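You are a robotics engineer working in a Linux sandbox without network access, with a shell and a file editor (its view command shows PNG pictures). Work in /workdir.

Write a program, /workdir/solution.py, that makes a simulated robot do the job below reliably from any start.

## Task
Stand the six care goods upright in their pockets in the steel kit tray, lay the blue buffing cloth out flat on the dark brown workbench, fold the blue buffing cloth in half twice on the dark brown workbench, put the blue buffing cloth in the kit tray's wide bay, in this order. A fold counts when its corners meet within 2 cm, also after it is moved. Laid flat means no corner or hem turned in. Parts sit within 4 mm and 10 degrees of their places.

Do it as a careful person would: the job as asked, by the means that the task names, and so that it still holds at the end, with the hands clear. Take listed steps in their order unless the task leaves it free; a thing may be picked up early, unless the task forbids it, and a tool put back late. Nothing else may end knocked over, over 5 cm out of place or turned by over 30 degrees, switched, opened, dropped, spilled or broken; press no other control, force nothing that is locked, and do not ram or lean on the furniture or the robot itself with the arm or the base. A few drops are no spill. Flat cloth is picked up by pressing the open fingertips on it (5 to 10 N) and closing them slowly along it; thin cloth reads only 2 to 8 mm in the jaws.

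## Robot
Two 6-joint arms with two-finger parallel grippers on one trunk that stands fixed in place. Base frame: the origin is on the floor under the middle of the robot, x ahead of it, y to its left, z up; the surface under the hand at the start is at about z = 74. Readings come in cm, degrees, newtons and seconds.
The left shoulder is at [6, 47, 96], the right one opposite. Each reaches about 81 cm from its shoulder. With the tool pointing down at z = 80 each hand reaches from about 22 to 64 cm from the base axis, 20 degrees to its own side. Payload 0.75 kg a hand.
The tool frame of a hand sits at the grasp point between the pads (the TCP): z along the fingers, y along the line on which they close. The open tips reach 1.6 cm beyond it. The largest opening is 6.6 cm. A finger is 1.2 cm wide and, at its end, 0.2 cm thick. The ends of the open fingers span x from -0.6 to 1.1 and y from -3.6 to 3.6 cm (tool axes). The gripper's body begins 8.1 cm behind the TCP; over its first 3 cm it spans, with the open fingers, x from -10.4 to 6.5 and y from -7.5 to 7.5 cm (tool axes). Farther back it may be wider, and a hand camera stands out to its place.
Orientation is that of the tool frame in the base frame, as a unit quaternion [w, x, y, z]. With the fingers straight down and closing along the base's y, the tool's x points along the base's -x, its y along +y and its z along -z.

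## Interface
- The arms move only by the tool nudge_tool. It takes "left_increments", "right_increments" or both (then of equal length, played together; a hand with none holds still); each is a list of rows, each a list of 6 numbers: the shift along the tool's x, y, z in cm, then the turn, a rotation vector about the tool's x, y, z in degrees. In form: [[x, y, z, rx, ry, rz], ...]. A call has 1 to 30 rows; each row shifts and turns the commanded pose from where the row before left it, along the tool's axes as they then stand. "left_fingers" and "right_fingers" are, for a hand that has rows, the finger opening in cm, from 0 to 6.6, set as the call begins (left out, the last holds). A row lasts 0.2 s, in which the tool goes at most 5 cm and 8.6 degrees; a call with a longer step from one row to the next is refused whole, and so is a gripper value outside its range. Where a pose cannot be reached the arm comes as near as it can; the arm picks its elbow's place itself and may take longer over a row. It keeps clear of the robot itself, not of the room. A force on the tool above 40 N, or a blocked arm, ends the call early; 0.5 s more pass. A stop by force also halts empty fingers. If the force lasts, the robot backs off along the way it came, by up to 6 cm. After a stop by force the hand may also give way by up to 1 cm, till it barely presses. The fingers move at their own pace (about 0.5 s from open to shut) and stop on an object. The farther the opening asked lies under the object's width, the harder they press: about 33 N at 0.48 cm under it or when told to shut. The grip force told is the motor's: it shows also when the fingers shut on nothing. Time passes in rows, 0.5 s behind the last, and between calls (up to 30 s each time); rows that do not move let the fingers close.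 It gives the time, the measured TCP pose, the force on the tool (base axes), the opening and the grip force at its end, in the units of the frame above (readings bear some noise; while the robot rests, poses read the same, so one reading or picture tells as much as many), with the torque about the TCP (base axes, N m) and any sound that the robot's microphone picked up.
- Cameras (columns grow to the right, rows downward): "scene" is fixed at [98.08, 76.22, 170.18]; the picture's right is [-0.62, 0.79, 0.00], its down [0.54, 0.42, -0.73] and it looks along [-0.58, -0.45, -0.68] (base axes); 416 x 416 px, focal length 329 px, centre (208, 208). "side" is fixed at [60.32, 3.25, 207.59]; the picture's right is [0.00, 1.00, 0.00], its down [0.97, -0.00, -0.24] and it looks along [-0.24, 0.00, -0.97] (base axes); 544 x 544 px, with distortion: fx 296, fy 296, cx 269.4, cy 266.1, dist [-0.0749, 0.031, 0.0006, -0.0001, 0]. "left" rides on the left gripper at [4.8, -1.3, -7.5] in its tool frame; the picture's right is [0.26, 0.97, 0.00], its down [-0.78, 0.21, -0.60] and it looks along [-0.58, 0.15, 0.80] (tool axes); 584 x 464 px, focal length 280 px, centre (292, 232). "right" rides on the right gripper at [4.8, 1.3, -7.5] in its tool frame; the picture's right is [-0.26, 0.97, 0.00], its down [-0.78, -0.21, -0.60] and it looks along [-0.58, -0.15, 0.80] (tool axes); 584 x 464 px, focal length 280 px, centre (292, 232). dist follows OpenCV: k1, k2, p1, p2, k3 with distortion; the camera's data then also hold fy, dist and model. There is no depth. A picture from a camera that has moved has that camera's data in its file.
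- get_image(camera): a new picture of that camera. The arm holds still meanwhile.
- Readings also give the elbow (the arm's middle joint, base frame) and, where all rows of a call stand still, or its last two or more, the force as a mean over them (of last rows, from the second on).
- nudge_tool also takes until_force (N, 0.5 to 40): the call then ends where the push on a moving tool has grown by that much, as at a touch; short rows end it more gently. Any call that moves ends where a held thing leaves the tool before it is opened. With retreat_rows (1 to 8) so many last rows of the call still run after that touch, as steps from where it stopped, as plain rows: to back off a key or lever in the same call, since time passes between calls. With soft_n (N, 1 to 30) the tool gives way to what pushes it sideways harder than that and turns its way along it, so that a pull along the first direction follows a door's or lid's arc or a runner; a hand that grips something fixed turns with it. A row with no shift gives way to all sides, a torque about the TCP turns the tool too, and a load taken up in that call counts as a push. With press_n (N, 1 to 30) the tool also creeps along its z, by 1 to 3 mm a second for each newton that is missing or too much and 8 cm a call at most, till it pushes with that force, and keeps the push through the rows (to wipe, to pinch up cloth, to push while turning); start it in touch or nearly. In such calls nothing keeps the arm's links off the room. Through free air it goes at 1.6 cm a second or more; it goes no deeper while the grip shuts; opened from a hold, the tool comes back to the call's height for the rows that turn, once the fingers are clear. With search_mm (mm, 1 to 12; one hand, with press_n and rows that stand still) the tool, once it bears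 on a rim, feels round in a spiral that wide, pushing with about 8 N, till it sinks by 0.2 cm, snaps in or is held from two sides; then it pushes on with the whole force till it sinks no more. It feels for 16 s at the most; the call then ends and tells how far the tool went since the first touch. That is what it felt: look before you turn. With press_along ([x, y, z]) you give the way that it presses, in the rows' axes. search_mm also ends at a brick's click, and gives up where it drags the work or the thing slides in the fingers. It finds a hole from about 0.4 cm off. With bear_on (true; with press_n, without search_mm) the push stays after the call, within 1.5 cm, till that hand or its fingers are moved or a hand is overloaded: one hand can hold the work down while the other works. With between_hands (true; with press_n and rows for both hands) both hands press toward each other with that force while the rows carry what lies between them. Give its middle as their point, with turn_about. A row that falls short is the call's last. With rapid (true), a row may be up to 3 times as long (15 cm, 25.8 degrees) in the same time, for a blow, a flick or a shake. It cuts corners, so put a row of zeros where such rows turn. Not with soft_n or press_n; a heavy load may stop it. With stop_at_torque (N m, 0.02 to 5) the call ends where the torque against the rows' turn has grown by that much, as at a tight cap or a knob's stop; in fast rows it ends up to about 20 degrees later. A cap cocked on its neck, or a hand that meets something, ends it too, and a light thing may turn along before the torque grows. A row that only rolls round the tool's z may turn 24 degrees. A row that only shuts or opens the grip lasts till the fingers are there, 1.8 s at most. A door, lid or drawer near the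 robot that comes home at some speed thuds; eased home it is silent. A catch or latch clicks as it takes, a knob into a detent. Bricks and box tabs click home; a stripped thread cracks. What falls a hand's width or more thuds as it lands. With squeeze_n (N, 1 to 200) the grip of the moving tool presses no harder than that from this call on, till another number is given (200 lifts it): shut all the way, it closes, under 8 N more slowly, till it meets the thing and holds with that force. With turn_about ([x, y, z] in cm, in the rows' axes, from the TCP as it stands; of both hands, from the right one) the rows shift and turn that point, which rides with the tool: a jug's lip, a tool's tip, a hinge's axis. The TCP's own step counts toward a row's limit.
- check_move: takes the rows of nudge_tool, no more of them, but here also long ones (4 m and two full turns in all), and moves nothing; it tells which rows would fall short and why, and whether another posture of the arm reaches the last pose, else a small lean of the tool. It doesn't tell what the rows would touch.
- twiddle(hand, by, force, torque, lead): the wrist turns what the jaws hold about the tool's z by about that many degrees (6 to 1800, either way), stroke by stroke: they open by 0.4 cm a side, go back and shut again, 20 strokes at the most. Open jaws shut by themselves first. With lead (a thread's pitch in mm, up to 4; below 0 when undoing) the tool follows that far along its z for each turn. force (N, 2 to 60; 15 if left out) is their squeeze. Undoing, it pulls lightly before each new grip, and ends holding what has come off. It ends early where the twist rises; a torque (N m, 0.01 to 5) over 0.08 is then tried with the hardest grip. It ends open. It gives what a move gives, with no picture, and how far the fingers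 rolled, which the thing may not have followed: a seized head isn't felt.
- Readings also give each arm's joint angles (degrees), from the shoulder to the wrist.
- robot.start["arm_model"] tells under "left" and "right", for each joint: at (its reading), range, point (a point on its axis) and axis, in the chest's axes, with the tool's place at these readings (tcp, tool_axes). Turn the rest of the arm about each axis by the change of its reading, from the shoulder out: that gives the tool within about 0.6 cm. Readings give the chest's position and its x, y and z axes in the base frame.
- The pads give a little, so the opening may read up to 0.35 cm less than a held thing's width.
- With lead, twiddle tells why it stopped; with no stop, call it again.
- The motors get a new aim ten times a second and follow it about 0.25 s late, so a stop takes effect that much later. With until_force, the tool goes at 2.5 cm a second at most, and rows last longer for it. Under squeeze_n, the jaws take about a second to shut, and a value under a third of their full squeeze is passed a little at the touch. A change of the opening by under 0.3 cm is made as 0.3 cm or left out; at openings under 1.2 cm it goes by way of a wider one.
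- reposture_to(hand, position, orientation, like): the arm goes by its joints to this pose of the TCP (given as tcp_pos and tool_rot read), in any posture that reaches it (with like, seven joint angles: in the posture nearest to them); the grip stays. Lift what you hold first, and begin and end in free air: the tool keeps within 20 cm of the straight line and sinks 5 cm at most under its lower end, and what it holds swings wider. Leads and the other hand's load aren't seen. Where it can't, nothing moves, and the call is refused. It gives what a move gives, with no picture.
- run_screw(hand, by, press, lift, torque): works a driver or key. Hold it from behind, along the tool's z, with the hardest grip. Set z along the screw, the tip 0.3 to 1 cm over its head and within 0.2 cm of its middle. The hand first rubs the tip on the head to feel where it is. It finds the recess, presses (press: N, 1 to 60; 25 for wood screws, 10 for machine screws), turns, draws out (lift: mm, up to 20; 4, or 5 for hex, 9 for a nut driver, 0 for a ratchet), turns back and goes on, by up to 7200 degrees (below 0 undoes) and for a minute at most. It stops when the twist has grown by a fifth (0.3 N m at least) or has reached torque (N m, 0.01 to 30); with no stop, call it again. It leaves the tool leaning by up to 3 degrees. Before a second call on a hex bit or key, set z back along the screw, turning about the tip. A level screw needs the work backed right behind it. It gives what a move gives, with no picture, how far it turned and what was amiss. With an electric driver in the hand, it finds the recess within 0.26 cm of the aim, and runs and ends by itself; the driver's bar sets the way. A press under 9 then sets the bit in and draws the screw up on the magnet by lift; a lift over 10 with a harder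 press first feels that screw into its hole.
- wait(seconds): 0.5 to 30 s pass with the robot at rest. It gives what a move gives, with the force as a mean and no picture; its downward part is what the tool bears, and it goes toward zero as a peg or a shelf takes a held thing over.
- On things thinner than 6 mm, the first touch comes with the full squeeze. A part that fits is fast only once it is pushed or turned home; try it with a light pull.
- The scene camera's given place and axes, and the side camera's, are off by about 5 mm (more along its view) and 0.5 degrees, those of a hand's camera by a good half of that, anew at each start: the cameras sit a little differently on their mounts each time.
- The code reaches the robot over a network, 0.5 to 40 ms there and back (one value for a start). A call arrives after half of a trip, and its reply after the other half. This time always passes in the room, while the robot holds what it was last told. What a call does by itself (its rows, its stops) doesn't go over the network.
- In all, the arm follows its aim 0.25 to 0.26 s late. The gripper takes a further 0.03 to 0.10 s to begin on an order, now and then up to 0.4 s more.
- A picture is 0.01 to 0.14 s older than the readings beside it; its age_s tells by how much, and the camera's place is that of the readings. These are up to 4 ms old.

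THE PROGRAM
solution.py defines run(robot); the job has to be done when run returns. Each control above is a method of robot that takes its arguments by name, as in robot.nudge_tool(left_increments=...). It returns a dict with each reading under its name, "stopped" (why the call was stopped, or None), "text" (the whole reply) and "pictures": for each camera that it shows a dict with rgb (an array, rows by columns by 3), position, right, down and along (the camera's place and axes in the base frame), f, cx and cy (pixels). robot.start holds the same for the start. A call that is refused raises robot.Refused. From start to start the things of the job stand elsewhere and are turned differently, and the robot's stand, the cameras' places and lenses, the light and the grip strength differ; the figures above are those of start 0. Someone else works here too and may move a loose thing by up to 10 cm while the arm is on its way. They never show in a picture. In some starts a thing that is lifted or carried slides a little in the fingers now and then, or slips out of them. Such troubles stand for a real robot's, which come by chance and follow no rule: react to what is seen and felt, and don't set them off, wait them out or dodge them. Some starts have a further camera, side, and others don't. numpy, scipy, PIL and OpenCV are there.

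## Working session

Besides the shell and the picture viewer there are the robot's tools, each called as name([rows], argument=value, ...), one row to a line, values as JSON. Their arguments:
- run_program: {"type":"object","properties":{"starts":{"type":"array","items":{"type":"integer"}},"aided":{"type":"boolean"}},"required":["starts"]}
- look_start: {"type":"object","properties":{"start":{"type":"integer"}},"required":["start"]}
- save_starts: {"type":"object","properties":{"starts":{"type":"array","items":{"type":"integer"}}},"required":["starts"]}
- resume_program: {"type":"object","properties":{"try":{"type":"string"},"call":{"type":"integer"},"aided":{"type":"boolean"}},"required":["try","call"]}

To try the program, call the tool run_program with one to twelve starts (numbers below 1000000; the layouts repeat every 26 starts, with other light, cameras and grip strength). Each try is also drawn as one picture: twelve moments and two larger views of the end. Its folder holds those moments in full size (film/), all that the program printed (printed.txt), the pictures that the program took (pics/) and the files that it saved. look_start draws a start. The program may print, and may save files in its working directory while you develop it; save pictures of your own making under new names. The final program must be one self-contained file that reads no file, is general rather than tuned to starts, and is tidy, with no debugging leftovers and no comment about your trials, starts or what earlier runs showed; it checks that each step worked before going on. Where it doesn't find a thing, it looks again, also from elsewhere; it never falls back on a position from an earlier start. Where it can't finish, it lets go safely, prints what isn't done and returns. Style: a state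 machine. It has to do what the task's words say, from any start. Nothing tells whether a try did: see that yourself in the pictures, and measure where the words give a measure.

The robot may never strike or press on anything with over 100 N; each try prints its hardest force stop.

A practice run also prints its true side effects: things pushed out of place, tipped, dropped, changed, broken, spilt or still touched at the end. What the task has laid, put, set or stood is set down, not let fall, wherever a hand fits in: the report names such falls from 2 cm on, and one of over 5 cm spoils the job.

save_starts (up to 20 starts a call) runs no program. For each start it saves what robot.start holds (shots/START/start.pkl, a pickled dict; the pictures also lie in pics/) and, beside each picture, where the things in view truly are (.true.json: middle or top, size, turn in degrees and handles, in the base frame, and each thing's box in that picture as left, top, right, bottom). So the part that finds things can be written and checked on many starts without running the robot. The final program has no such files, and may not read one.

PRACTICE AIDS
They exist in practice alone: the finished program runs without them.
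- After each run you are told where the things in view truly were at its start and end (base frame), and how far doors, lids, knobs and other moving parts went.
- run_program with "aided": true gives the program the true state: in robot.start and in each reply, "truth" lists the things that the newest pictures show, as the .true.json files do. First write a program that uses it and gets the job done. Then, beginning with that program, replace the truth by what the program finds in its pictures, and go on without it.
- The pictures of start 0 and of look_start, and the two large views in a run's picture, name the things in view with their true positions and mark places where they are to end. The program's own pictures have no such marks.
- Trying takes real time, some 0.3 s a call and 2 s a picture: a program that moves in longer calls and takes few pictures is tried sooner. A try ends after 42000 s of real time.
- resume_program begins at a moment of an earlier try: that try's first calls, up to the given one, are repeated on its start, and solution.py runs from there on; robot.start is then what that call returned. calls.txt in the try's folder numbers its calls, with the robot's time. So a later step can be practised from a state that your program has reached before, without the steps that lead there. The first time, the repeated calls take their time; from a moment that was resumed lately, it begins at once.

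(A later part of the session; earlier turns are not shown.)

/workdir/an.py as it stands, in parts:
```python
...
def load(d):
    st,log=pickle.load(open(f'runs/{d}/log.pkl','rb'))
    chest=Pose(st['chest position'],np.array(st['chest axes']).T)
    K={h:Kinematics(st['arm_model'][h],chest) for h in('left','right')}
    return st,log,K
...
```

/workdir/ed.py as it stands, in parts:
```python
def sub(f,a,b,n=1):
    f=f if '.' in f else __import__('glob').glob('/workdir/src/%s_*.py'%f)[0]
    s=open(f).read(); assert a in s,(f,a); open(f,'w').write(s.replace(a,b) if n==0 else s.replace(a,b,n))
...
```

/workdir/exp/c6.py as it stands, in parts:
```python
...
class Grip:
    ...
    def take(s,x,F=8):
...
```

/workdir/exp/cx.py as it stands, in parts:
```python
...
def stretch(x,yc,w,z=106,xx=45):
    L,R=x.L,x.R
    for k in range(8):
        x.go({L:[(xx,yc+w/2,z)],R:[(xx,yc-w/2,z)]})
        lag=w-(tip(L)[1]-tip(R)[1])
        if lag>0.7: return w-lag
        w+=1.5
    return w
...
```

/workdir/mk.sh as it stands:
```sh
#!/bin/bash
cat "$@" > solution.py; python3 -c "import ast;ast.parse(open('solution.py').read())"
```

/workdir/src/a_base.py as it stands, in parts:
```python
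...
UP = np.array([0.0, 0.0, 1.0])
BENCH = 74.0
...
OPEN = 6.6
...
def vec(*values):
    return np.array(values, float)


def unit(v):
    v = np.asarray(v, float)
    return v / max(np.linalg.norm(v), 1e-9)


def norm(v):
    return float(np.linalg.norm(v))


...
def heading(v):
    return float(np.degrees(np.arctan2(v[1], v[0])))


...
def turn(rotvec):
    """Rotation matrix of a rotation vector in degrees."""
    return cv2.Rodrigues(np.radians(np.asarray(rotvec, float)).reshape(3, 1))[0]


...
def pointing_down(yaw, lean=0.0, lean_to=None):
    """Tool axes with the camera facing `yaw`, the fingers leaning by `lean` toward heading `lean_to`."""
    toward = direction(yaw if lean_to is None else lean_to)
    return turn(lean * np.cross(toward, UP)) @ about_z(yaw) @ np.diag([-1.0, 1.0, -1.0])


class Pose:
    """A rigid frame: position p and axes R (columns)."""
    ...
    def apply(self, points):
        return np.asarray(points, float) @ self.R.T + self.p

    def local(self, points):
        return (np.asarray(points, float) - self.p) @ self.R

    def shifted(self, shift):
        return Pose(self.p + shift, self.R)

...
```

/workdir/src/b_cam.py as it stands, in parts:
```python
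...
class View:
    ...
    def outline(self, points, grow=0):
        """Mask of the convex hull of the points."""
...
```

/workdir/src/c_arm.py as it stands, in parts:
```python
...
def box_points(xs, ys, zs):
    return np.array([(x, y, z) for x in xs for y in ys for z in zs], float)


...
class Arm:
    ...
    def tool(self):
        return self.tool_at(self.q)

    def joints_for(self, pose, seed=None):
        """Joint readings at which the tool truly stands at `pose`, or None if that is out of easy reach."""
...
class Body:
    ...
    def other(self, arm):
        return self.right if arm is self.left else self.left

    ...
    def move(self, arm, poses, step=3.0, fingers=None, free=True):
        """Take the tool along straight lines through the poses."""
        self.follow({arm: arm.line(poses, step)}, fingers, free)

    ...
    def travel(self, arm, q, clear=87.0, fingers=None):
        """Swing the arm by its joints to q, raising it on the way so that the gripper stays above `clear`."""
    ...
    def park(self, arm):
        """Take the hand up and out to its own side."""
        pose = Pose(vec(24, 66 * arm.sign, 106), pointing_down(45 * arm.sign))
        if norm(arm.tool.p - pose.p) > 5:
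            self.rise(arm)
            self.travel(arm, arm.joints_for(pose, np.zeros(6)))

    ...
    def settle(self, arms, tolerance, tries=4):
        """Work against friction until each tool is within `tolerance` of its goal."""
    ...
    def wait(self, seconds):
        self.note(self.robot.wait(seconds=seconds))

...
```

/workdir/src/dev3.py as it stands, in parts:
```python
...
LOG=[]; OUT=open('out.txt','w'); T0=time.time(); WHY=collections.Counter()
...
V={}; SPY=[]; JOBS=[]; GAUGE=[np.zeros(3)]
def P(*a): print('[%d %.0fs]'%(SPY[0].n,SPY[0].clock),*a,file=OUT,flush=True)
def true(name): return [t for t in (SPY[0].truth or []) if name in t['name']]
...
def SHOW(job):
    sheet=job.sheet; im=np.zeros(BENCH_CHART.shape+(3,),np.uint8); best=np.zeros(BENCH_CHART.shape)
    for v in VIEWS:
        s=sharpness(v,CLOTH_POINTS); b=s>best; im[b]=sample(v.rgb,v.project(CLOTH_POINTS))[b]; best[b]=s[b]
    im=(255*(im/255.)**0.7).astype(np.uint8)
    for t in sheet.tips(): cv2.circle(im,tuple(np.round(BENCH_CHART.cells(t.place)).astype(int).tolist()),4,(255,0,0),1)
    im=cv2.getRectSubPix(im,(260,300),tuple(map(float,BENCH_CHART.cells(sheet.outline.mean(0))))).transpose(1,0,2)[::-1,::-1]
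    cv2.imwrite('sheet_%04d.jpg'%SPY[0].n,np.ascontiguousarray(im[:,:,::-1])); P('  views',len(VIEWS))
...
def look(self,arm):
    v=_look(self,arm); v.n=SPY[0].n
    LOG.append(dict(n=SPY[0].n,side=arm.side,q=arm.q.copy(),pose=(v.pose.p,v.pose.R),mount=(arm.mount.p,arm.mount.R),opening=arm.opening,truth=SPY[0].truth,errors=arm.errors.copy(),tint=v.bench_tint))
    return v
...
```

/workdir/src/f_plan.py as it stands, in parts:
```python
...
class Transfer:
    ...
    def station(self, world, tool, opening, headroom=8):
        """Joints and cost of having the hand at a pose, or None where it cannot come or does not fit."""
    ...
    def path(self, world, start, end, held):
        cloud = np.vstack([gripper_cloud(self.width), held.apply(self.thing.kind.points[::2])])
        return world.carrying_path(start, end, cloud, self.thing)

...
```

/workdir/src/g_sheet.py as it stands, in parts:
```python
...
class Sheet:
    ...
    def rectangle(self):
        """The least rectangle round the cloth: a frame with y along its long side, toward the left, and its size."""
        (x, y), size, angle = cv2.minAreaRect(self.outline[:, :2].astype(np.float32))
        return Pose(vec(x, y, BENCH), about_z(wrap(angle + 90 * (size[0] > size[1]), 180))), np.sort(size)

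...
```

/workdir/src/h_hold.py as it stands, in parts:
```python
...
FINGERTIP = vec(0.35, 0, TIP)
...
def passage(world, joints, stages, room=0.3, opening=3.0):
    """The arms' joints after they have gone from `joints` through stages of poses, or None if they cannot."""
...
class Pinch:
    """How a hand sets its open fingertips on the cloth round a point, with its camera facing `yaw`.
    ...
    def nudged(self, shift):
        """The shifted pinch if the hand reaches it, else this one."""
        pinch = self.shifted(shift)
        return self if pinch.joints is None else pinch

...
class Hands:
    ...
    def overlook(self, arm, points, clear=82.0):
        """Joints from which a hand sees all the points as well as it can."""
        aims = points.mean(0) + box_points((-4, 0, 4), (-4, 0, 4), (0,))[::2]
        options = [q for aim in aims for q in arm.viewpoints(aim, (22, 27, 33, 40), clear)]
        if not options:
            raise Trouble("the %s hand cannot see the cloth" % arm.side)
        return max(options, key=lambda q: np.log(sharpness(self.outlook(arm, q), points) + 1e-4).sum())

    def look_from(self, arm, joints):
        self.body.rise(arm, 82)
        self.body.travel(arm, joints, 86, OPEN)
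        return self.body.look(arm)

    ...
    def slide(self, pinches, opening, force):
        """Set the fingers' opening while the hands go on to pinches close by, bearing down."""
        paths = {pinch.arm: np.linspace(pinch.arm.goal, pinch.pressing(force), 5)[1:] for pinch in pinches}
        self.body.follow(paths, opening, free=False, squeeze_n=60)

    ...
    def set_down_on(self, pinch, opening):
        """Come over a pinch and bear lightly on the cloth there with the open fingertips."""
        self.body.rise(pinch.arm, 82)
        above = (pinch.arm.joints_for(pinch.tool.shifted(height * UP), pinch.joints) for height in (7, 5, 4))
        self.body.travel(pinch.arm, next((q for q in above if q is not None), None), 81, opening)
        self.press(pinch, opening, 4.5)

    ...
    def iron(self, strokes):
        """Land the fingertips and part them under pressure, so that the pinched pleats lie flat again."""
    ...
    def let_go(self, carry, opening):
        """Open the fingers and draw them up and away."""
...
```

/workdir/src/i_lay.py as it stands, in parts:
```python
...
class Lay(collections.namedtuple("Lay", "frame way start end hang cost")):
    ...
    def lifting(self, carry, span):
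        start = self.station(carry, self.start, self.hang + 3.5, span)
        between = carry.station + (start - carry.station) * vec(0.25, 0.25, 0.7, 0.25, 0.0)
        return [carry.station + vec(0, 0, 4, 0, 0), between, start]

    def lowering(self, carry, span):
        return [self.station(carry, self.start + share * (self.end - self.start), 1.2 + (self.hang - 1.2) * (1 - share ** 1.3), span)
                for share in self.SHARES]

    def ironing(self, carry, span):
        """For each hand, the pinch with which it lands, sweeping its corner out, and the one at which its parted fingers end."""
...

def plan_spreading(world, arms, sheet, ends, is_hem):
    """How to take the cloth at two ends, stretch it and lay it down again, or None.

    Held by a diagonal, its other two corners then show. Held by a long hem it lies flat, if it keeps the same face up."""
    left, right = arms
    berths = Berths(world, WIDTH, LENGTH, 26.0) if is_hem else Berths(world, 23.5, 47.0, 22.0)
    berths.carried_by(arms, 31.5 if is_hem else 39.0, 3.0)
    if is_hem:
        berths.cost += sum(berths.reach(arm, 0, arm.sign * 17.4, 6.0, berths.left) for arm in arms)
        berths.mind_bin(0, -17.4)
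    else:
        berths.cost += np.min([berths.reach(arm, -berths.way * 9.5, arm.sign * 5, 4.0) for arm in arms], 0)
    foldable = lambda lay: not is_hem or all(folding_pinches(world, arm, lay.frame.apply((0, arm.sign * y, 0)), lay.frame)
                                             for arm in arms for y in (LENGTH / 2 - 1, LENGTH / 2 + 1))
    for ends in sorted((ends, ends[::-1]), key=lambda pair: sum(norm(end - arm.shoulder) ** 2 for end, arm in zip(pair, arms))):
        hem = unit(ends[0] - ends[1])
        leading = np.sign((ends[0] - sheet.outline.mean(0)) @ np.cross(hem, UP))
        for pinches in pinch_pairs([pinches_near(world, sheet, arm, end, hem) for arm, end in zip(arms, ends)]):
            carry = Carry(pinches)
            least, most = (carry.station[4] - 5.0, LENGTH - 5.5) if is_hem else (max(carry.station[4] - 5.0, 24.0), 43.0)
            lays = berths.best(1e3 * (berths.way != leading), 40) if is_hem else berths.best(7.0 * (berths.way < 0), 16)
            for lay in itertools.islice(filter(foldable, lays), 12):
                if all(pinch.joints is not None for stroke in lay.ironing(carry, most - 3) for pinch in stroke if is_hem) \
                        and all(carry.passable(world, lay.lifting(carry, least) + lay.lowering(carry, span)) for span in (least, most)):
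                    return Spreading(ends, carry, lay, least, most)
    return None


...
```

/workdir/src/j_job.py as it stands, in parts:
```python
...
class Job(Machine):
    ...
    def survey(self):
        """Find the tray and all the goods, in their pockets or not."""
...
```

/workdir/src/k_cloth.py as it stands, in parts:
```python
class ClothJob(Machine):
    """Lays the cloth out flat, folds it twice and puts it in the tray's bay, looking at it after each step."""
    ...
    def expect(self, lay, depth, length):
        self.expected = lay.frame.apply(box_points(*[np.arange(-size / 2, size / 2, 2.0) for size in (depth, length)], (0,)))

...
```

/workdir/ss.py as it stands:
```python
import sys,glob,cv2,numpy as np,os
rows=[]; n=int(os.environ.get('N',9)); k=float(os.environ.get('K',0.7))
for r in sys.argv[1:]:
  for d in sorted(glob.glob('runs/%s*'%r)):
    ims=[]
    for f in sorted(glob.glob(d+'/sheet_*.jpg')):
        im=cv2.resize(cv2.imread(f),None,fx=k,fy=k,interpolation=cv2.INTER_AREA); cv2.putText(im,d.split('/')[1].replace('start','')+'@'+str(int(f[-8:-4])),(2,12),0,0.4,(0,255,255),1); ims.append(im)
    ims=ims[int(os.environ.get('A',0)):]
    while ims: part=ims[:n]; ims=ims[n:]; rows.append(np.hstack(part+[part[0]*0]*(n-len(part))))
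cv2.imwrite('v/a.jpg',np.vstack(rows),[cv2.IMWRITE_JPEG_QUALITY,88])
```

```bash
cd /workdir && cat > curl.py <<'E'
import glob,re,numpy as np,sys
for f in sorted(glob.glob('runs/*/out.txt')):
    if int(f.split('/')[1][:3])<int(sys.argv[1]): continue
    rows=[]
    for l in open(f):
        m=re.match(r'\[(\d+) .*TRUE decide open ([\d.]+) top ([\d.]+) (\[\[.*\]\])',l)
        if m and float(m[2])>0.85:
            c=np.array(eval(m[4])); face='+' if np.cross(c[1]-c[0],c[3]-c[0])[2]>0 else '-'
            d=lambda a,b:np.linalg.norm((c[a]-c[b])[:2])
            rows.append('  %4s %s %s top %s z %s  diag02 %.1f diag13 %.1f'%(m[1],face,m[2],m[3],c[:,2].tolist(),48.6-d(0,2),48.6-d(1,3)))
    if rows: print(f.split('/')[1]); print('\n'.join(rows))
E
python3 curl.py 100
```

```text
120_start1
   556 + 0.87 top 76.4 z [0.6, 1.9, 0.1, 2.2]  diag02 1.5 diag13 12.5
   594 + 0.94 top 76.6 z [0.3, 0.1, 0.1, 1.2]  diag02 0.4 diag13 4.1
121_start16
   515 - 0.9 top 77.3 z [0.5, 0.2, 0.1, 0.8]  diag02 9.3 diag13 1.4
   549 - 0.91 top 77.1 z [0.1, 0.1, 0.1, 0.8]  diag02 7.5 diag13 1.5
   584 - 0.93 top 76.3 z [0.1, 0.1, 0.1, 0.8]  diag02 3.5 diag13 2.1
   623 - 0.97 top 76.0 z [0.1, 0.1, 0.1, 0.8]  diag02 0.2 diag13 2.6
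   660 - 0.95 top 75.9 z [0.8, 0.5, 0.1, 0.1]  diag02 0.5 diag13 2.0
   700 - 0.96 top 76.2 z [0.1, 0.1, 0.1, 0.2]  diag02 0.4 diag13 3.5
   737 - 0.94 top 76.0 z [0.1, 0.1, 0.2, 0.3]  diag02 0.2 diag13 7.0
   775 - 0.98 top 75.4 z [0.1, 1.1, 0.1, 0.7]  diag02 0.1 diag13 0.9
121_start27
   402 + 0.86 top 77.2 z [0.1, 0.1, 1.1, 0.1]  diag02 2.5 diag13 5.5
   436 + 0.86 top 77.2 z [0.1, 0.1, 1.1, 0.1]  diag02 2.5 diag13 6.3
   503 + 0.95 top 75.4 z [0.1, 0.1, 0.9, 0.3]  diag02 1.2 diag13 2.3
   541 + 0.95 top 76.2 z [0.1, 0.1, 0.7, 0.5]  diag02 1.9 diag13 1.5
   580 + 0.95 top 75.6 z [0.1, 0.1, 0.1, 0.3]  diag02 1.2 diag13 2.4
   621 + 0.96 top 75.7 z [0.1, 0.1, 0.2, 0.9]  diag02 1.1 diag13 1.1
   657 + 0.93 top 75.8 z [0.1, 0.1, 0.1, 0.3]  diag02 1.1 diag13 3.4
   696 + 0.94 top 76.1 z [0.1, 0.1, 0.9, 1.3]  diag02 1.6 diag13 2.7
   733 + 0.94 top 76.0 z [0.1, 0.1, 0.1, 0.8]  diag02 1.2 diag13 3.6
   773 + 0.94 top 75.7 z [0.1, 0.1, 0.4, 1.6]  diag02 1.0 diag13 3.8
   805 + 0.95 top 75.6 z [0.1, 0.1, 0.1, 0.5]  diag02 0.6 diag13 2.8
   847 + 0.97 top 76.3 z [0.1, 0.1, 0.1, 2.2]  diag02 0.9 diag13 2.6
121_start50
   598 + 0.95 top 76.8 z [0.1, 0.1, 0.6, 0.1]  diag02 5.7 diag13 5.7
   635 + 0.95 top 76.2 z [0.1, 0.9, 0.3, 0.1]  diag02 0.9 diag13 4.7
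   676 + 0.95 top 76.2 z [0.1, 0.9, 0.3, 0.1]  diag02 0.9 diag13 4.7
   717 + 0.98 top 75.2 z [0.2, 0.1, 0.3, 0.1]  diag02 0.5 diag13 3.3
   735 + 0.97 top 75.1 z [0.3, 0.1, 0.1, 0.1]  diag02 0.8 diag13 3.3
   776 + 0.92 top 75.8 z [0.3, 0.1, 0.6, 0.1]  diag02 1.2 diag13 6.1
   823 + 0.95 top 76.1 z [0.1, 0.4, 0.1, 0.1]  diag02 4.5 diag13 2.4
   863 + 0.98 top 75.5 z [1.0, 0.1, 0.4, 0.1]  diag02 1.1 diag13 1.6
122_start20
   267 - 0.91 top 76.9 z [0.1, 0.5, 0.5, 0.1]  diag02 7.5 diag13 3.2
122_start3
   229 + 0.86 top 76.5 z [0.3, 0.4, 0.4, 1.3]  diag02 5.8 diag13 5.4
122_start9
   155 + 0.92 top 76.0 z [0.6, 2.0, 0.1, 0.1]  diag02 -0.0 diag13 3.2
   190 - 0.9 top 76.8 z [0.1, 2.4, 2.8, 0.2]  diag02 2.3 diag13 2.5
   227 + 0.86 top 75.6 z [0.3, 0.8, 0.1, 0.3]  diag02 4.9 diag13 3.8
   299 - 0.87 top 75.4 z [0.1, 1.4, 0.5, 0.1]  diag02 2.9 diag13 7.6
123_start20
   180 + 0.95 top 76.2 z [0.5, 0.2, 0.1, 0.1]  diag02 0.1 diag13 6.9
   230 + 0.95 top 75.5 z [1.3, 0.2, 0.1, 0.1]  diag02 0.0 diag13 7.7
   264 + 0.97 top 75.5 z [0.3, 0.1, 0.1, 0.1]  diag02 -0.4 diag13 7.2
123_start8
   179 + 0.97 top 75.4 z [0.2, 0.1, 0.1, 0.1]  diag02 0.0 diag13 0.0
123_start9
   215 + 0.93 top 76.4 z [0.6, 0.1, 0.1, 0.1]  diag02 1.2 diag13 5.3
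   252 + 0.93 top 75.7 z [0.3, 1.7, 0.1, 0.1]  diag02 0.6 diag13 2.5
124_start20
   282 + 0.98 top 75.5 z [0.3, 0.1, 0.1, 0.1]  diag02 -0.5 diag13 6.4
125_start12
   160 + 0.95 top 76.1 z [0.6, 0.2, 0.1, 2.1]  diag02 0.6 diag13 3.5
   196 + 0.98 top 75.4 z [0.6, 0.1, 0.1, 1.4]  diag02 0.2 diag13 3.6
   232 + 1.0 top 75.4 z [0.7, 0.1, 0.1, 1.4]  diag02 -0.5 diag13 6.3
   268 + 1.0 top 75.4 z [0.6, 0.1, 0.2, 1.4]  diag02 -0.8 diag13 5.7
   304 + 0.99 top 75.5 z [0.5, 0.1, 0.1, 1.5]  diag02 -0.9 diag13 5.6
125_start20
   259 + 0.94 top 76.3 z [0.4, 0.1, 0.1, -0.5]  diag02 3.5 diag13 2.1
   301 + 0.99 top 75.1 z [0.6, 0.1, 0.1, 0.1]  diag02 -0.2 diag13 1.4
125_start9
   268 - 0.97 top 75.5 z [0.2, 0.1, 0.2, 0.1]  diag02 -1.1 diag13 0.9
170_start15
   479 + 0.89 top 76.5 z [0.5, 0.1, 0.1, 0.1]  diag02 3.8 diag13 2.5
   523 + 0.91 top 76.9 z [0.9, 0.1, 0.1, 0.1]  diag02 5.7 diag13 4.5
170_start19
   229 - 0.99 top 75.5 z [0.1, 0.4, 0.1, 1.5]  diag02 -0.7 diag13 1.4
   300 - 0.99 top 75.4 z [0.1, 0.6, 0.1, 1.4]  diag02 0.4 diag13 0.8
   369 - 0.98 top 75.3 z [0.1, 0.7, 0.1, 0.5]  diag02 0.1 diag13 2.4
   410 - 0.98 top 75.6 z [0.1, 0.8, 0.1, 1.3]  diag02 0.1 diag13 1.3
170_start21
   194 - 0.99 top 75.1 z [0.6, 0.9, 0.1, 0.1]  diag02 -0.4 diag13 0.6
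   264 - 0.99 top 75.4 z [0.1, 1.4, 0.1, 0.3]  diag02 -0.3 diag13 1.4
   331 - 0.99 top 75.1 z [0.1, 1.1, 0.1, 0.1]  diag02 -0.4 diag13 1.0
   454 - 0.92 top 76.9 z [0.1, 1.6, 0.1, 0.8]  diag02 0.7 diag13 1.9
   490 - 0.95 top 76.2 z [0.1, 1.1, 0.1, 0.8]  diag02 -0.2 diag13 4.1
   528 - 0.99 top 75.7 z [0.1, 1.7, 0.1, 0.5]  diag02 -0.6 diag13 1.8
170_start8
   245 + 0.94 top 76.0 z [0.3, 0.1, 0.1, 0.5]  diag02 -0.1 diag13 6.4
   288 + 0.96 top 75.4 z [0.3, 0.1, 0.3, 0.2]  diag02 -0.2 diag13 2.8
   418 + 0.97 top 75.9 z [1.0, 0.3, 0.1, 0.1]  diag02 0.5 diag13 2.7
   458 + 0.96 top 75.5 z [1.0, 0.3, 0.1, 0.1]  diag02 0.3 diag13 2.3
   498 + 0.99 top 75.2 z [0.8, 0.1, 0.1, 0.5]  diag02 -0.2 diag13 0.2
175_start29
   360 - 0.95 top 75.7 z [0.1, 0.1, 0.1, 0.1]  diag02 1.2 diag13 6.8
   396 - 0.96 top 75.4 z [0.1, 0.1, 0.2, 0.1]  diag02 0.5 diag13 7.5
   433 - 0.95 top 75.5 z [0.1, 0.1, 0.3, 0.4]  diag02 2.7 diag13 7.4
175_start34
   200 - 0.98 top 74.8 z [0.1, 0.7, 0.1, 0.4]  diag02 0.2 diag13 -0.3
175_start45
   233 - 0.96 top 75.6 z [0.7, 1.1, 0.4, 1.3]  diag02 -0.4 diag13 4.8
   268 - 0.98 top 75.3 z [0.6, 1.1, 0.6, 1.3]  diag02 -0.3 diag13 2.5
   304 - 0.99 top 75.4 z [0.5, 0.3, 0.2, 1.4]  diag02 -0.7 diag13 2.2
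   367 - 0.96 top 75.3 z [0.8, 0.7, 0.2, 1.3]  diag02 0.0 diag13 3.1
   402 - 0.98 top 75.4 z [0.5, 0.9, 0.2, 1.4]  diag02 -0.5 diag13 2.7
   469 - 0.98 top 75.4 z [0.6, 1.0, 0.2, 1.4]  diag02 -0.1 diag13 2.5
175_start47
   278 + 0.91 top 76.2 z [0.1, 0.4, 0.9, 0.1]  diag02 7.4 diag13 7.6
   318 + 0.99 top 75.3 z [0.1, 0.1, 0.1, 0.1]  diag02 -0.4 diag13 5.1
   355 + 0.9 top 76.2 z [0.1, 0.1, 0.1, 0.1]  diag02 0.6 diag13 9.5
   395 + 0.96 top 75.9 z [0.2, 0.2, 0.9, 0.1]  diag02 -0.4 diag13 10.7
   431 + 0.87 top 77.3 z [0.2, 0.1, 0.1, 0.1]  diag02 5.9 diag13 9.4
   469 + 0.91 top 77.2 z [0.5, 0.1, 0.8, 0.1]  diag02 2.1 diag13 7.4
```

```bash
cd /workdir
cat ed.py; cat sv.py; python3 - <<'E'
from ed import *
sub('i','def plan_spreading(world, arms, sheet, ends, is_hem):','def plan_spreading(world, arms, sheet, ends, is_hem, turn_over=False):')
sub('i','leading = np.sign((ends[0] - sheet.outline.mean(0)) @ np.cross(hem, UP))','leading = np.sign((ends[0] - sheet.outline.mean(0)) @ np.cross(hem, UP)) * (-1 if turn_over else 1)')
E
cat > exp/v1.py <<'E'
def cs():
    for cam in JOBS[0].body.fixed_cameras:
        SPY[0].get_image(camera=cam)
        if true('blue'): break
    return np.array(true('blue')[0]['own_corners'])
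def tell(tag):
    c=cs(); P('K',tag,'d02 %.1f d13 %.1f'%(48.6-norm(c[0]-c[2]),48.6-norm(c[1]-c[3])),(c-BENCH*UP).round(1).tolist(),'top',true('blue')[0]['top_z']); return c
def ideal(sheet,far,left):
    frame,size=sheet.rectangle(); p=size/2-frame.local(sheet.outline)[:,:2]*(far,left)
    o=vec(*[np.median(p[(abs(p[:,1-i]-10)<3.5)&(p[:,i]<8),i]) for i in(0,1)])
    return frame.apply(np.append((size/2-o)*(far,left),0)),unit(frame.R@vec(-far,-left,0)),((p-o).sum(1)/2**.5).min()
def relay(s,far,flip,iron):
    hands,sheet=s.hands,s.sheet
    ends=[sheet.outline[np.linalg.norm(sheet.outline-ideal(sheet,far,l)[0],axis=1).argmin()] for l in(1,-1)]
    plan=plan_spreading(s.world,s.arms,sheet,ends,True,flip)
    carry=s.take(plan.carry,plan.ends,6.0); s.expect(plan.lay,plan.lay.hang+2,plan.most+3)
    hands.carry(carry,plan.lay.lifting(carry,plan.least)); span=hands.stretch(carry,1.2,plan.most)
    hands.carry(carry,[carry.station+vec(0,0,0,0,span-carry.station[4])]); s.body.wait(1.0); tell('hang')
    if flip and V.get('creep'): s.body.wait(V['creep']); tell('hang later')
    hands.carry(carry,plan.lay.lowering(carry,span)[:-1],2.0)
    if iron: hands.iron(plan.lay.ironing(carry,span))
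    else: hands.carry(carry,[plan.lay.lowering(carry,span)[-1]+vec(0,0,0.8,0,0)],2.0)
    hands.let_go(carry,4.5); s.survey(s.expected); SHOW(s); return tell('laid')
def peek(s,arm,c,inward):
    s.body.park(s.body.other(arm)); steps=np.arange(-1,8,1.4)
    q=s.hands.overlook(arm,c+3*inward+box_points(steps-3.5,steps-3.5,(0,))); s.hands.look_from(arm,q); LOG[-1]['tag']='set'; LOG[-1]['at']=c+3*inward
def part(s,arm,c,inward,start):
    pinch=min([Pinch(s.world,arm,c+start*inward,heading(inward)+f) for f in(90,-90)],key=lambda p:p.cost)
    s.hands.set_down_on(pinch,0.6); end=pinch.nudged(-3*inward)
    s.hands.slide([end],OPEN,4); s.body.move(arm,[end.tool.shifted(4*UP)],1.5,free=False)
def plough(s,arm,c,inward,start,roll,path):
    body=s.body
    for f in(90,-90):
        R=turn(roll*np.cross(-inward,UP))@pointing_down(heading(-inward)+f); low=FINGERTIP-vec(0,np.sign(R[2,1])*OPEN/2,0)
        at=lambda d,h:Pose(c+d*inward+h*UP-R@low,R)
        q=arm.joints_for(at(start,5),np.zeros(6))
        if q is not None and passage(s.world,{arm:q},[[at(start,0)],[at(-1,0.3)]],0.5,OPEN): break
    else: return P('no plough')
    body.travel(arm,q,81,OPEN); body.move(arm,[at(start,1.0)],1.5); body.settle([arm],0.2)
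    body.move(arm,[at(start,-0.7)],0.4,free=False); tip=lambda:(round((arm.tool.apply(low)-c)@inward,2),round(arm.tool.apply(low)[2]-BENCH,2)); floor=tip()[1]; P('  touch',tip())
    body.move(arm,[at(start,floor+path[0][1])],0.3,free=False); body.settle([arm],0.12); P('  hover',tip())
    for d,h in path: body.move(arm,[at(d,floor+h)],0.6,free=False); P('  at',tip()); body.look(arm); LOG[-1]['tag']='set'; LOG[-1]['at']=c+3*inward
    body.move(arm,[at(path[-1][0],5)],1.5,free=False)
def lab(s):
    tell('start'); t=relay(s,-1,True,V.get('iron',0)) if V.get('flip',1) else cs()
    for k in V.get('ks',(1,)):
        c,inward,cut=min((ideal(s.sheet,a,b) for a in(1,-1) for b in(1,-1)),key=lambda e:norm(e[0]-t[k])); arm=s.left if c[1]>s.sheet.outline[:,1].mean() else s.right
        P('CORNER',k,c,'cut %.1f'%cut); peek(s,arm,c,inward)
        if V.get('cure')=='plough': plough(s,arm,c,inward,2*cut+1,45,[(2*cut-1.8,0.35),(cut-0.5,1.3),(1.5,0.8),(-1,0.3)])
        else: part(s,arm,c,inward,2*cut+0.6)
        tell('first'); peek(s,arm,c,inward)
        part(s,arm,c,inward,5.0); tell('second'); peek(s,arm,c,inward)
    if V.get('then',1): s.survey(s.expected); relay(s,-1,False,1)
ClothJob.spread=lab
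E
echo "cure='plough',creep=15" > variants.txt; ./mk.sh src/[a-k]_*.py src/dev3.py exp/v1.py
```

```text
def sub(f,a,b,n=1):
    f=f if '.' in f else __import__('glob').glob('/workdir/src/%s_*.py'%f)[0]
    s=open(f).read(); assert a in s,(f,a); open(f,'w').write(s.replace(a,b) if n==0 else s.replace(a,b,n))
def between(f,a,b,new):
    f=f if '.' in f else __import__('glob').glob('/workdir/src/%s_*.py'%f)[0]
    s=open(f).read(); i=s.index(a); j=s.index(b,i) if b else len(s); open(f,'w').write(s[:i]+new+s[j:])
import sys,pickle,glob,cv2,numpy as np,os
tag=sys.argv[1]; ims=[]
for r in sys.argv[2:]:
  for d in sorted(glob.glob('runs/%s*'%r)):
    L=pickle.load(open(d+'/log.pkl','rb'))['log']; pics=sorted(glob.glob(d+'/pics/*.png'))
    own={s:[p for p in pics if p.endswith('_%s.png'%s)] for s in('left','right')}
    for s in own:
        es=[e for e in L if e['side']==s]
        for e,p in zip(es[::-1],own[s][::-1]):
            if e.get('tag','').startswith(tag) and s in os.environ.get('S','left right'):
                im=cv2.imread(p)[:400,40:544]; im=(255*(im/255.)**0.75).astype(np.uint8); k=float(os.environ.get('K',0.75)); im=cv2.resize(im,None,fx=k,fy=k,interpolation=cv2.INTER_AREA)
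                cv2.putText(im,'%s@%d %s'%(d.split('/')[1].replace('start',''),e['n'],s[0]),(2,14),0,0.5,(0,255,255),1); ims.append((d,e['n'],im))
ims=[i[2] for i in sorted(ims,key=lambda i:i[:2])]; n=int(os.environ.get('N',4)); rows=[]
while ims: part=ims[:n]; ims=ims[n:]; rows.append(np.hstack(part+[part[0]*0]*(n-len(part))))
cv2.imwrite('v/a.jpg',np.vstack(rows),[cv2.IMWRITE_JPEG_QUALITY,88])
```

resume_program(try="175_start29", call=360, aided=true)

```text
start 29: the program ran to its end; ended at 903 s after 115 calls; force stops 0; side effects: none; picture: runs/178_start29/film.png
truly, at the start (base frame, cm): steel kit tray middle [41.6, 50.3, 75.4], turned 177.0 degrees; polish bottle middle [72.2, 30.2, 78.4], turned -132.0 degrees; wax jar middle [66.9, 23.3, 76.0], turned -173.0 degrees; buffing bar middle [62.7, 61.3, 77.1], turned 64.0 degrees; buffing bar middle [54.7, 25.8, 77.1], turned 13.0 degrees; scouring block middle [67.2, 43.8, 76.3], turned -131.0 degrees; hand brush middle [61.5, 32.6, 76.5], turned -6.0 degrees; blue buffing cloth middle [41.3, 8.2, 76.2], its own corners [[43.1, 2.5, 74.2], [51.8, 2.3, 74.1], [44.2, 1.3, 76.5], [34.8, 19.5, 75.3]], 21% lying open; dark brown workbench top [60.0, -10.5, 74.0], turned -90.0 degrees; kit tray's wide bay top [38.1, 50.5, 74.4], turned 177.0 degrees; washer middle [70.8, -14.7, 76.0], turned -90.0 degrees; sleeve nut middle [72.8, -12.5, 76.3], turned 36.0 degrees
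truly, at the end (base frame, cm): steel kit tray middle [41.6, 50.3, 75.4], turned 177.0 degrees; polish bottle middle [72.2, 30.2, 78.4], turned -132.0 degrees; wax jar middle [66.9, 23.3, 76.0], turned -173.0 degrees; buffing bar middle [62.7, 61.3, 77.1], turned 64.0 degrees; buffing bar middle [54.7, 25.8, 77.1], turned 13.0 degrees; scouring block middle [67.2, 43.8, 76.3], turned -131.0 degrees; hand brush middle [61.5, 32.6, 76.5], turned -6.0 degrees; blue buffing cloth middle [39.8, -1.5, 74.2], its own corners [[54.3, 17.4, 75.4], [25.3, 18.4, 74.3], [24.9, -21.3, 74.1], [53.8, -20.7, 75.1]], 100% lying open; dark brown workbench top [60.0, -10.5, 74.0], turned -90.0 degrees; kit tray's wide bay top [38.1, 50.5, 74.4], turned 177.0 degrees
```

```bash
cd /workdir; grep -E "K |CORNER|touch|hover|  at|TROUBLE|STOP|Error|real|REVIVED|no pl" runs/178_start29/out.txt | cut -c1-200; cat > zv.py <<'E'
# zv.py TAG RUN.. : close crops of tagged hand views round LOG 'at'
import sys,pickle,glob,cv2,numpy as np,os
tag=sys.argv[1]; ims=[]; S=int(os.environ.get('S',260)); W=float(os.environ.get('W',8))
for r in sys.argv[2:]:
  for d in sorted(glob.glob('runs/%s*'%r)):
    L=pickle.load(open(d+'/log.pkl','rb'))['log']; pics=sorted(glob.glob(d+'/pics/*.png'))
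    for s in('left','right'):
        for e,p in zip([e for e in L if e['side']==s][::-1],[p for p in pics if p.endswith('_%s.png'%s)][::-1]):
            if e.get('tag','').startswith(tag) and 'at' in e:
                l=e['pose'][1].T@(e['at']-e['pose'][0]); u=280*l[:2]/l[2]+(292,232); h=280*W/l[2]; k=S/2/h
                im=cv2.warpAffine(cv2.imread(p),np.array([[k,0,S/2-k*u[0]],[0,k,S/2-k*u[1]]]),(S,S),flags=cv2.INTER_CUBIC); im=(255*(im/255.)**0.8).astype(np.uint8)
                cv2.putText(im,'%s@%d %s'%(d.split('/')[1].replace('start',''),e['n'],e.get('note','')),(2,14),0,0.45,(0,255,255),1); ims.append((d,e['n'],im))
ims=[i[2] for i in sorted(ims,key=lambda i:i[:2])][int(os.environ.get('A',0)):][:int(os.environ.get('M',60))]; n=int(os.environ.get('N',7)); rows=[]
while ims: part=ims[:n]; ims=ims[n:]; rows.append(np.hstack(part+[part[0]*0]*(n-len(part))))
cv2.imwrite('v/b.jpg',np.vstack(rows),[cv2.IMWRITE_JPEG_QUALITY,88])
E
python3 zv.py set 178_; N=6 K=1 python3 ss.py 178_; python3 -c "
import cv2,numpy as np
a,b=cv2.imread('v/a.jpg'),cv2.imread('v/b.jpg'); w=max(a.shape[1],b.shape[1]); cv2.imwrite('v/c.jpg',np.vstack([np.pad(x,((0,0),(0,w-x.shape[1]),(0,0))) for x in(a,b)]))"
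```

```text
[360 703s] REVIVED /workdir/runs/175_start29/ck_360.pkz 0.07 spread
[361 703s] K start d02 1.2 d13 6.8 [[24.8, 16.0, 0.1], [48.3, 13.3, 0.1], [51.8, -23.0, 0.1], [25.0, -21.4, 0.1]] top 75.7
[381 730s] K hang d02 8.2 d13 9.7 [[24.1, 15.8, 28.6], [26.9, 18.3, 5.7], [23.9, -17.8, 6.1], [21.1, -13.2, 27.8]] top 104.9
[383 746s] K hang later d02 8.2 d13 9.8 [[24.2, 15.7, 28.7], [26.9, 18.3, 5.8], [24.0, -17.8, 6.2], [21.1, -13.1, 27.9]] top 105.0
[396 777s] K laid d02 6.6 d13 11.0 [[54.0, 15.7, 0.3], [34.6, 18.0, 2.1], [32.7, -20.5, 0.1], [51.6, -15.5, 0.4]] top 77.4
[396 777s] CORNER 1 [33.34 19.15 74.  ] cut 1.2
[402 790s]   touch (3.68, 0.29)
[405 792s]   hover (3.31, 0.71)
[406 794s]   at (0.41, 0.53)
[408 795s]   at (0.65, 1.47)
[410 796s]   at (1.59, 1.23)
[412 798s]   at (-1.11, 0.48)
[415 799s] K first d02 6.5 d13 10.0 [[53.8, 15.9, 0.2], [33.8, 18.7, 1.3], [32.7, -20.5, 0.1], [51.6, -15.5, 0.4]] top 77.3
[424 812s] K second d02 6.5 d13 10.4 [[53.8, 15.9, 0.2], [34.0, 18.4, 1.5], [32.7, -20.5, 0.1], [51.6, -15.5, 0.4]] top 77.3
[455 862s] K hang d02 8.5 d13 7.9 [[61.1, 16.6, 5.3], [57.1, 13.8, 27.6], [57.0, -16.3, 27.8], [59.0, -20.3, 5.4]] top 105.2
[474 898s] K laid d02 -0.0 d13 0.2 [[54.3, 17.4, 1.4], [25.3, 18.4, 0.3], [24.9, -21.3, 0.1], [53.8, -20.7, 1.1]] top 75.4
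[475 903s] real 1521.538959980011
```

View /workdir/v/c.jpg

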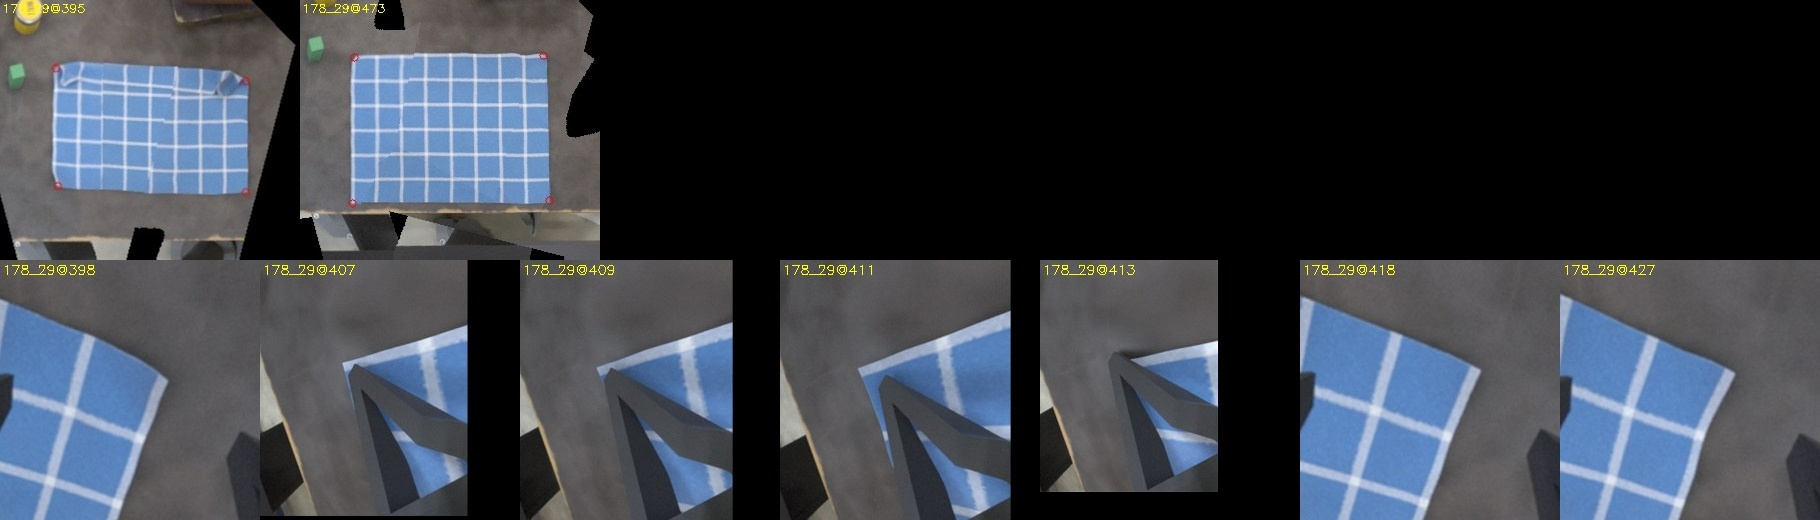

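```bash
cd /workdir; sed -n 232,330p runs/175_start45/calls.txt | cut -c1-130 | awk '{printf "%s\n",$0}' | head -100
```

```text
232 427.8 s nudge_tool
233 427.8 s get_image
234 432.1 s nudge_tool
235 432.1 s get_image
236 433.5 s nudge_tool
237 434.8 s nudge_tool
238 436.7 s nudge_tool
239 437.8 s nudge_tool
240 443.1 s nudge_tool
241 443.1 s get_image
242 444.8 s nudge_tool
243 445.5 s nudge_tool
244 446.8 s nudge_tool
245 448.3 s nudge_tool
246 449.5 s nudge_tool
247 454.8 s nudge_tool
248 455.6 s nudge_tool
249 456.3 s nudge_tool
250 457.0 s nudge_tool
251 457.7 s nudge_tool
252 459.0 s nudge_tool
253 460.5 s wait
254 465.9 s nudge_tool
255 467.2 s nudge_tool
256 468.5 s nudge_tool
257 470.3 s nudge_tool
258 471.0 s nudge_tool
259 473.4 s nudge_tool
260 474.1 s nudge_tool
261 479.1 s nudge_tool
262 479.8 s nudge_tool
263 483.3 s nudge_tool
264 483.3 s get_image
265 484.8 s nudge_tool
266 484.8 s get_image
267 488.3 s nudge_tool
268 488.3 s get_image
269 491.3 s nudge_tool
270 491.3 s get_image
271 492.7 s nudge_tool
272 493.4 s nudge_tool
273 494.1 s nudge_tool
274 495.4 s nudge_tool
275 496.8 s nudge_tool
276 497.9 s nudge_tool
277 502.2 s nudge_tool
278 502.2 s get_image
279 503.9 s nudge_tool
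280 504.6 s nudge_tool
281 505.9 s nudge_tool
282 507.2 s nudge_tool
283 508.4 s nudge_tool
284 513.9 s nudge_tool
285 514.7 s nudge_tool
286 515.5 s nudge_tool
287 516.2 s nudge_tool
288 516.9 s nudge_tool
289 518.4 s wait
290 523.9 s nudge_tool
291 525.2 s nudge_tool
292 526.5 s nudge_tool
293 527.8 s nudge_tool
294 528.5 s nudge_tool
295 530.9 s nudge_tool
296 531.7 s nudge_tool
297 535.6 s nudge_tool
298 536.4 s nudge_tool
299 539.7 s nudge_tool
300 539.7 s get_image
301 543.0 s nudge_tool
302 543.0 s get_image
303 546.5 s nudge_tool
304 546.5 s get_image
305 549.9 s nudge_tool
306 549.9 s get_image
307 551.9 s nudge_tool
308 553.2 s nudge_tool
309 554.6 s nudge_tool
310 555.7 s nudge_tool
311 560.4 s nudge_tool
312 560.4 s get_image
313 562.5 s nudge_tool
314 563.2 s nudge_tool
315 564.5 s nudge_tool
316 570.6 s nudge_tool
317 571.7 s nudge_tool
318 575.9 s nudge_tool
319 577.4 s wait
320 582.0 s nudge_tool
321 582.9 s nudge_tool
322 585.2 s nudge_tool
323 591.8 s nudge_tool
324 593.7 s nudge_tool
325 593.7 s get_image
326 597.1 s nudge_tool
327 597.1 s get_image
328 600.6 s nudge_tool
329 600.6 s get_image
330 602.0 s nudge_tool
```

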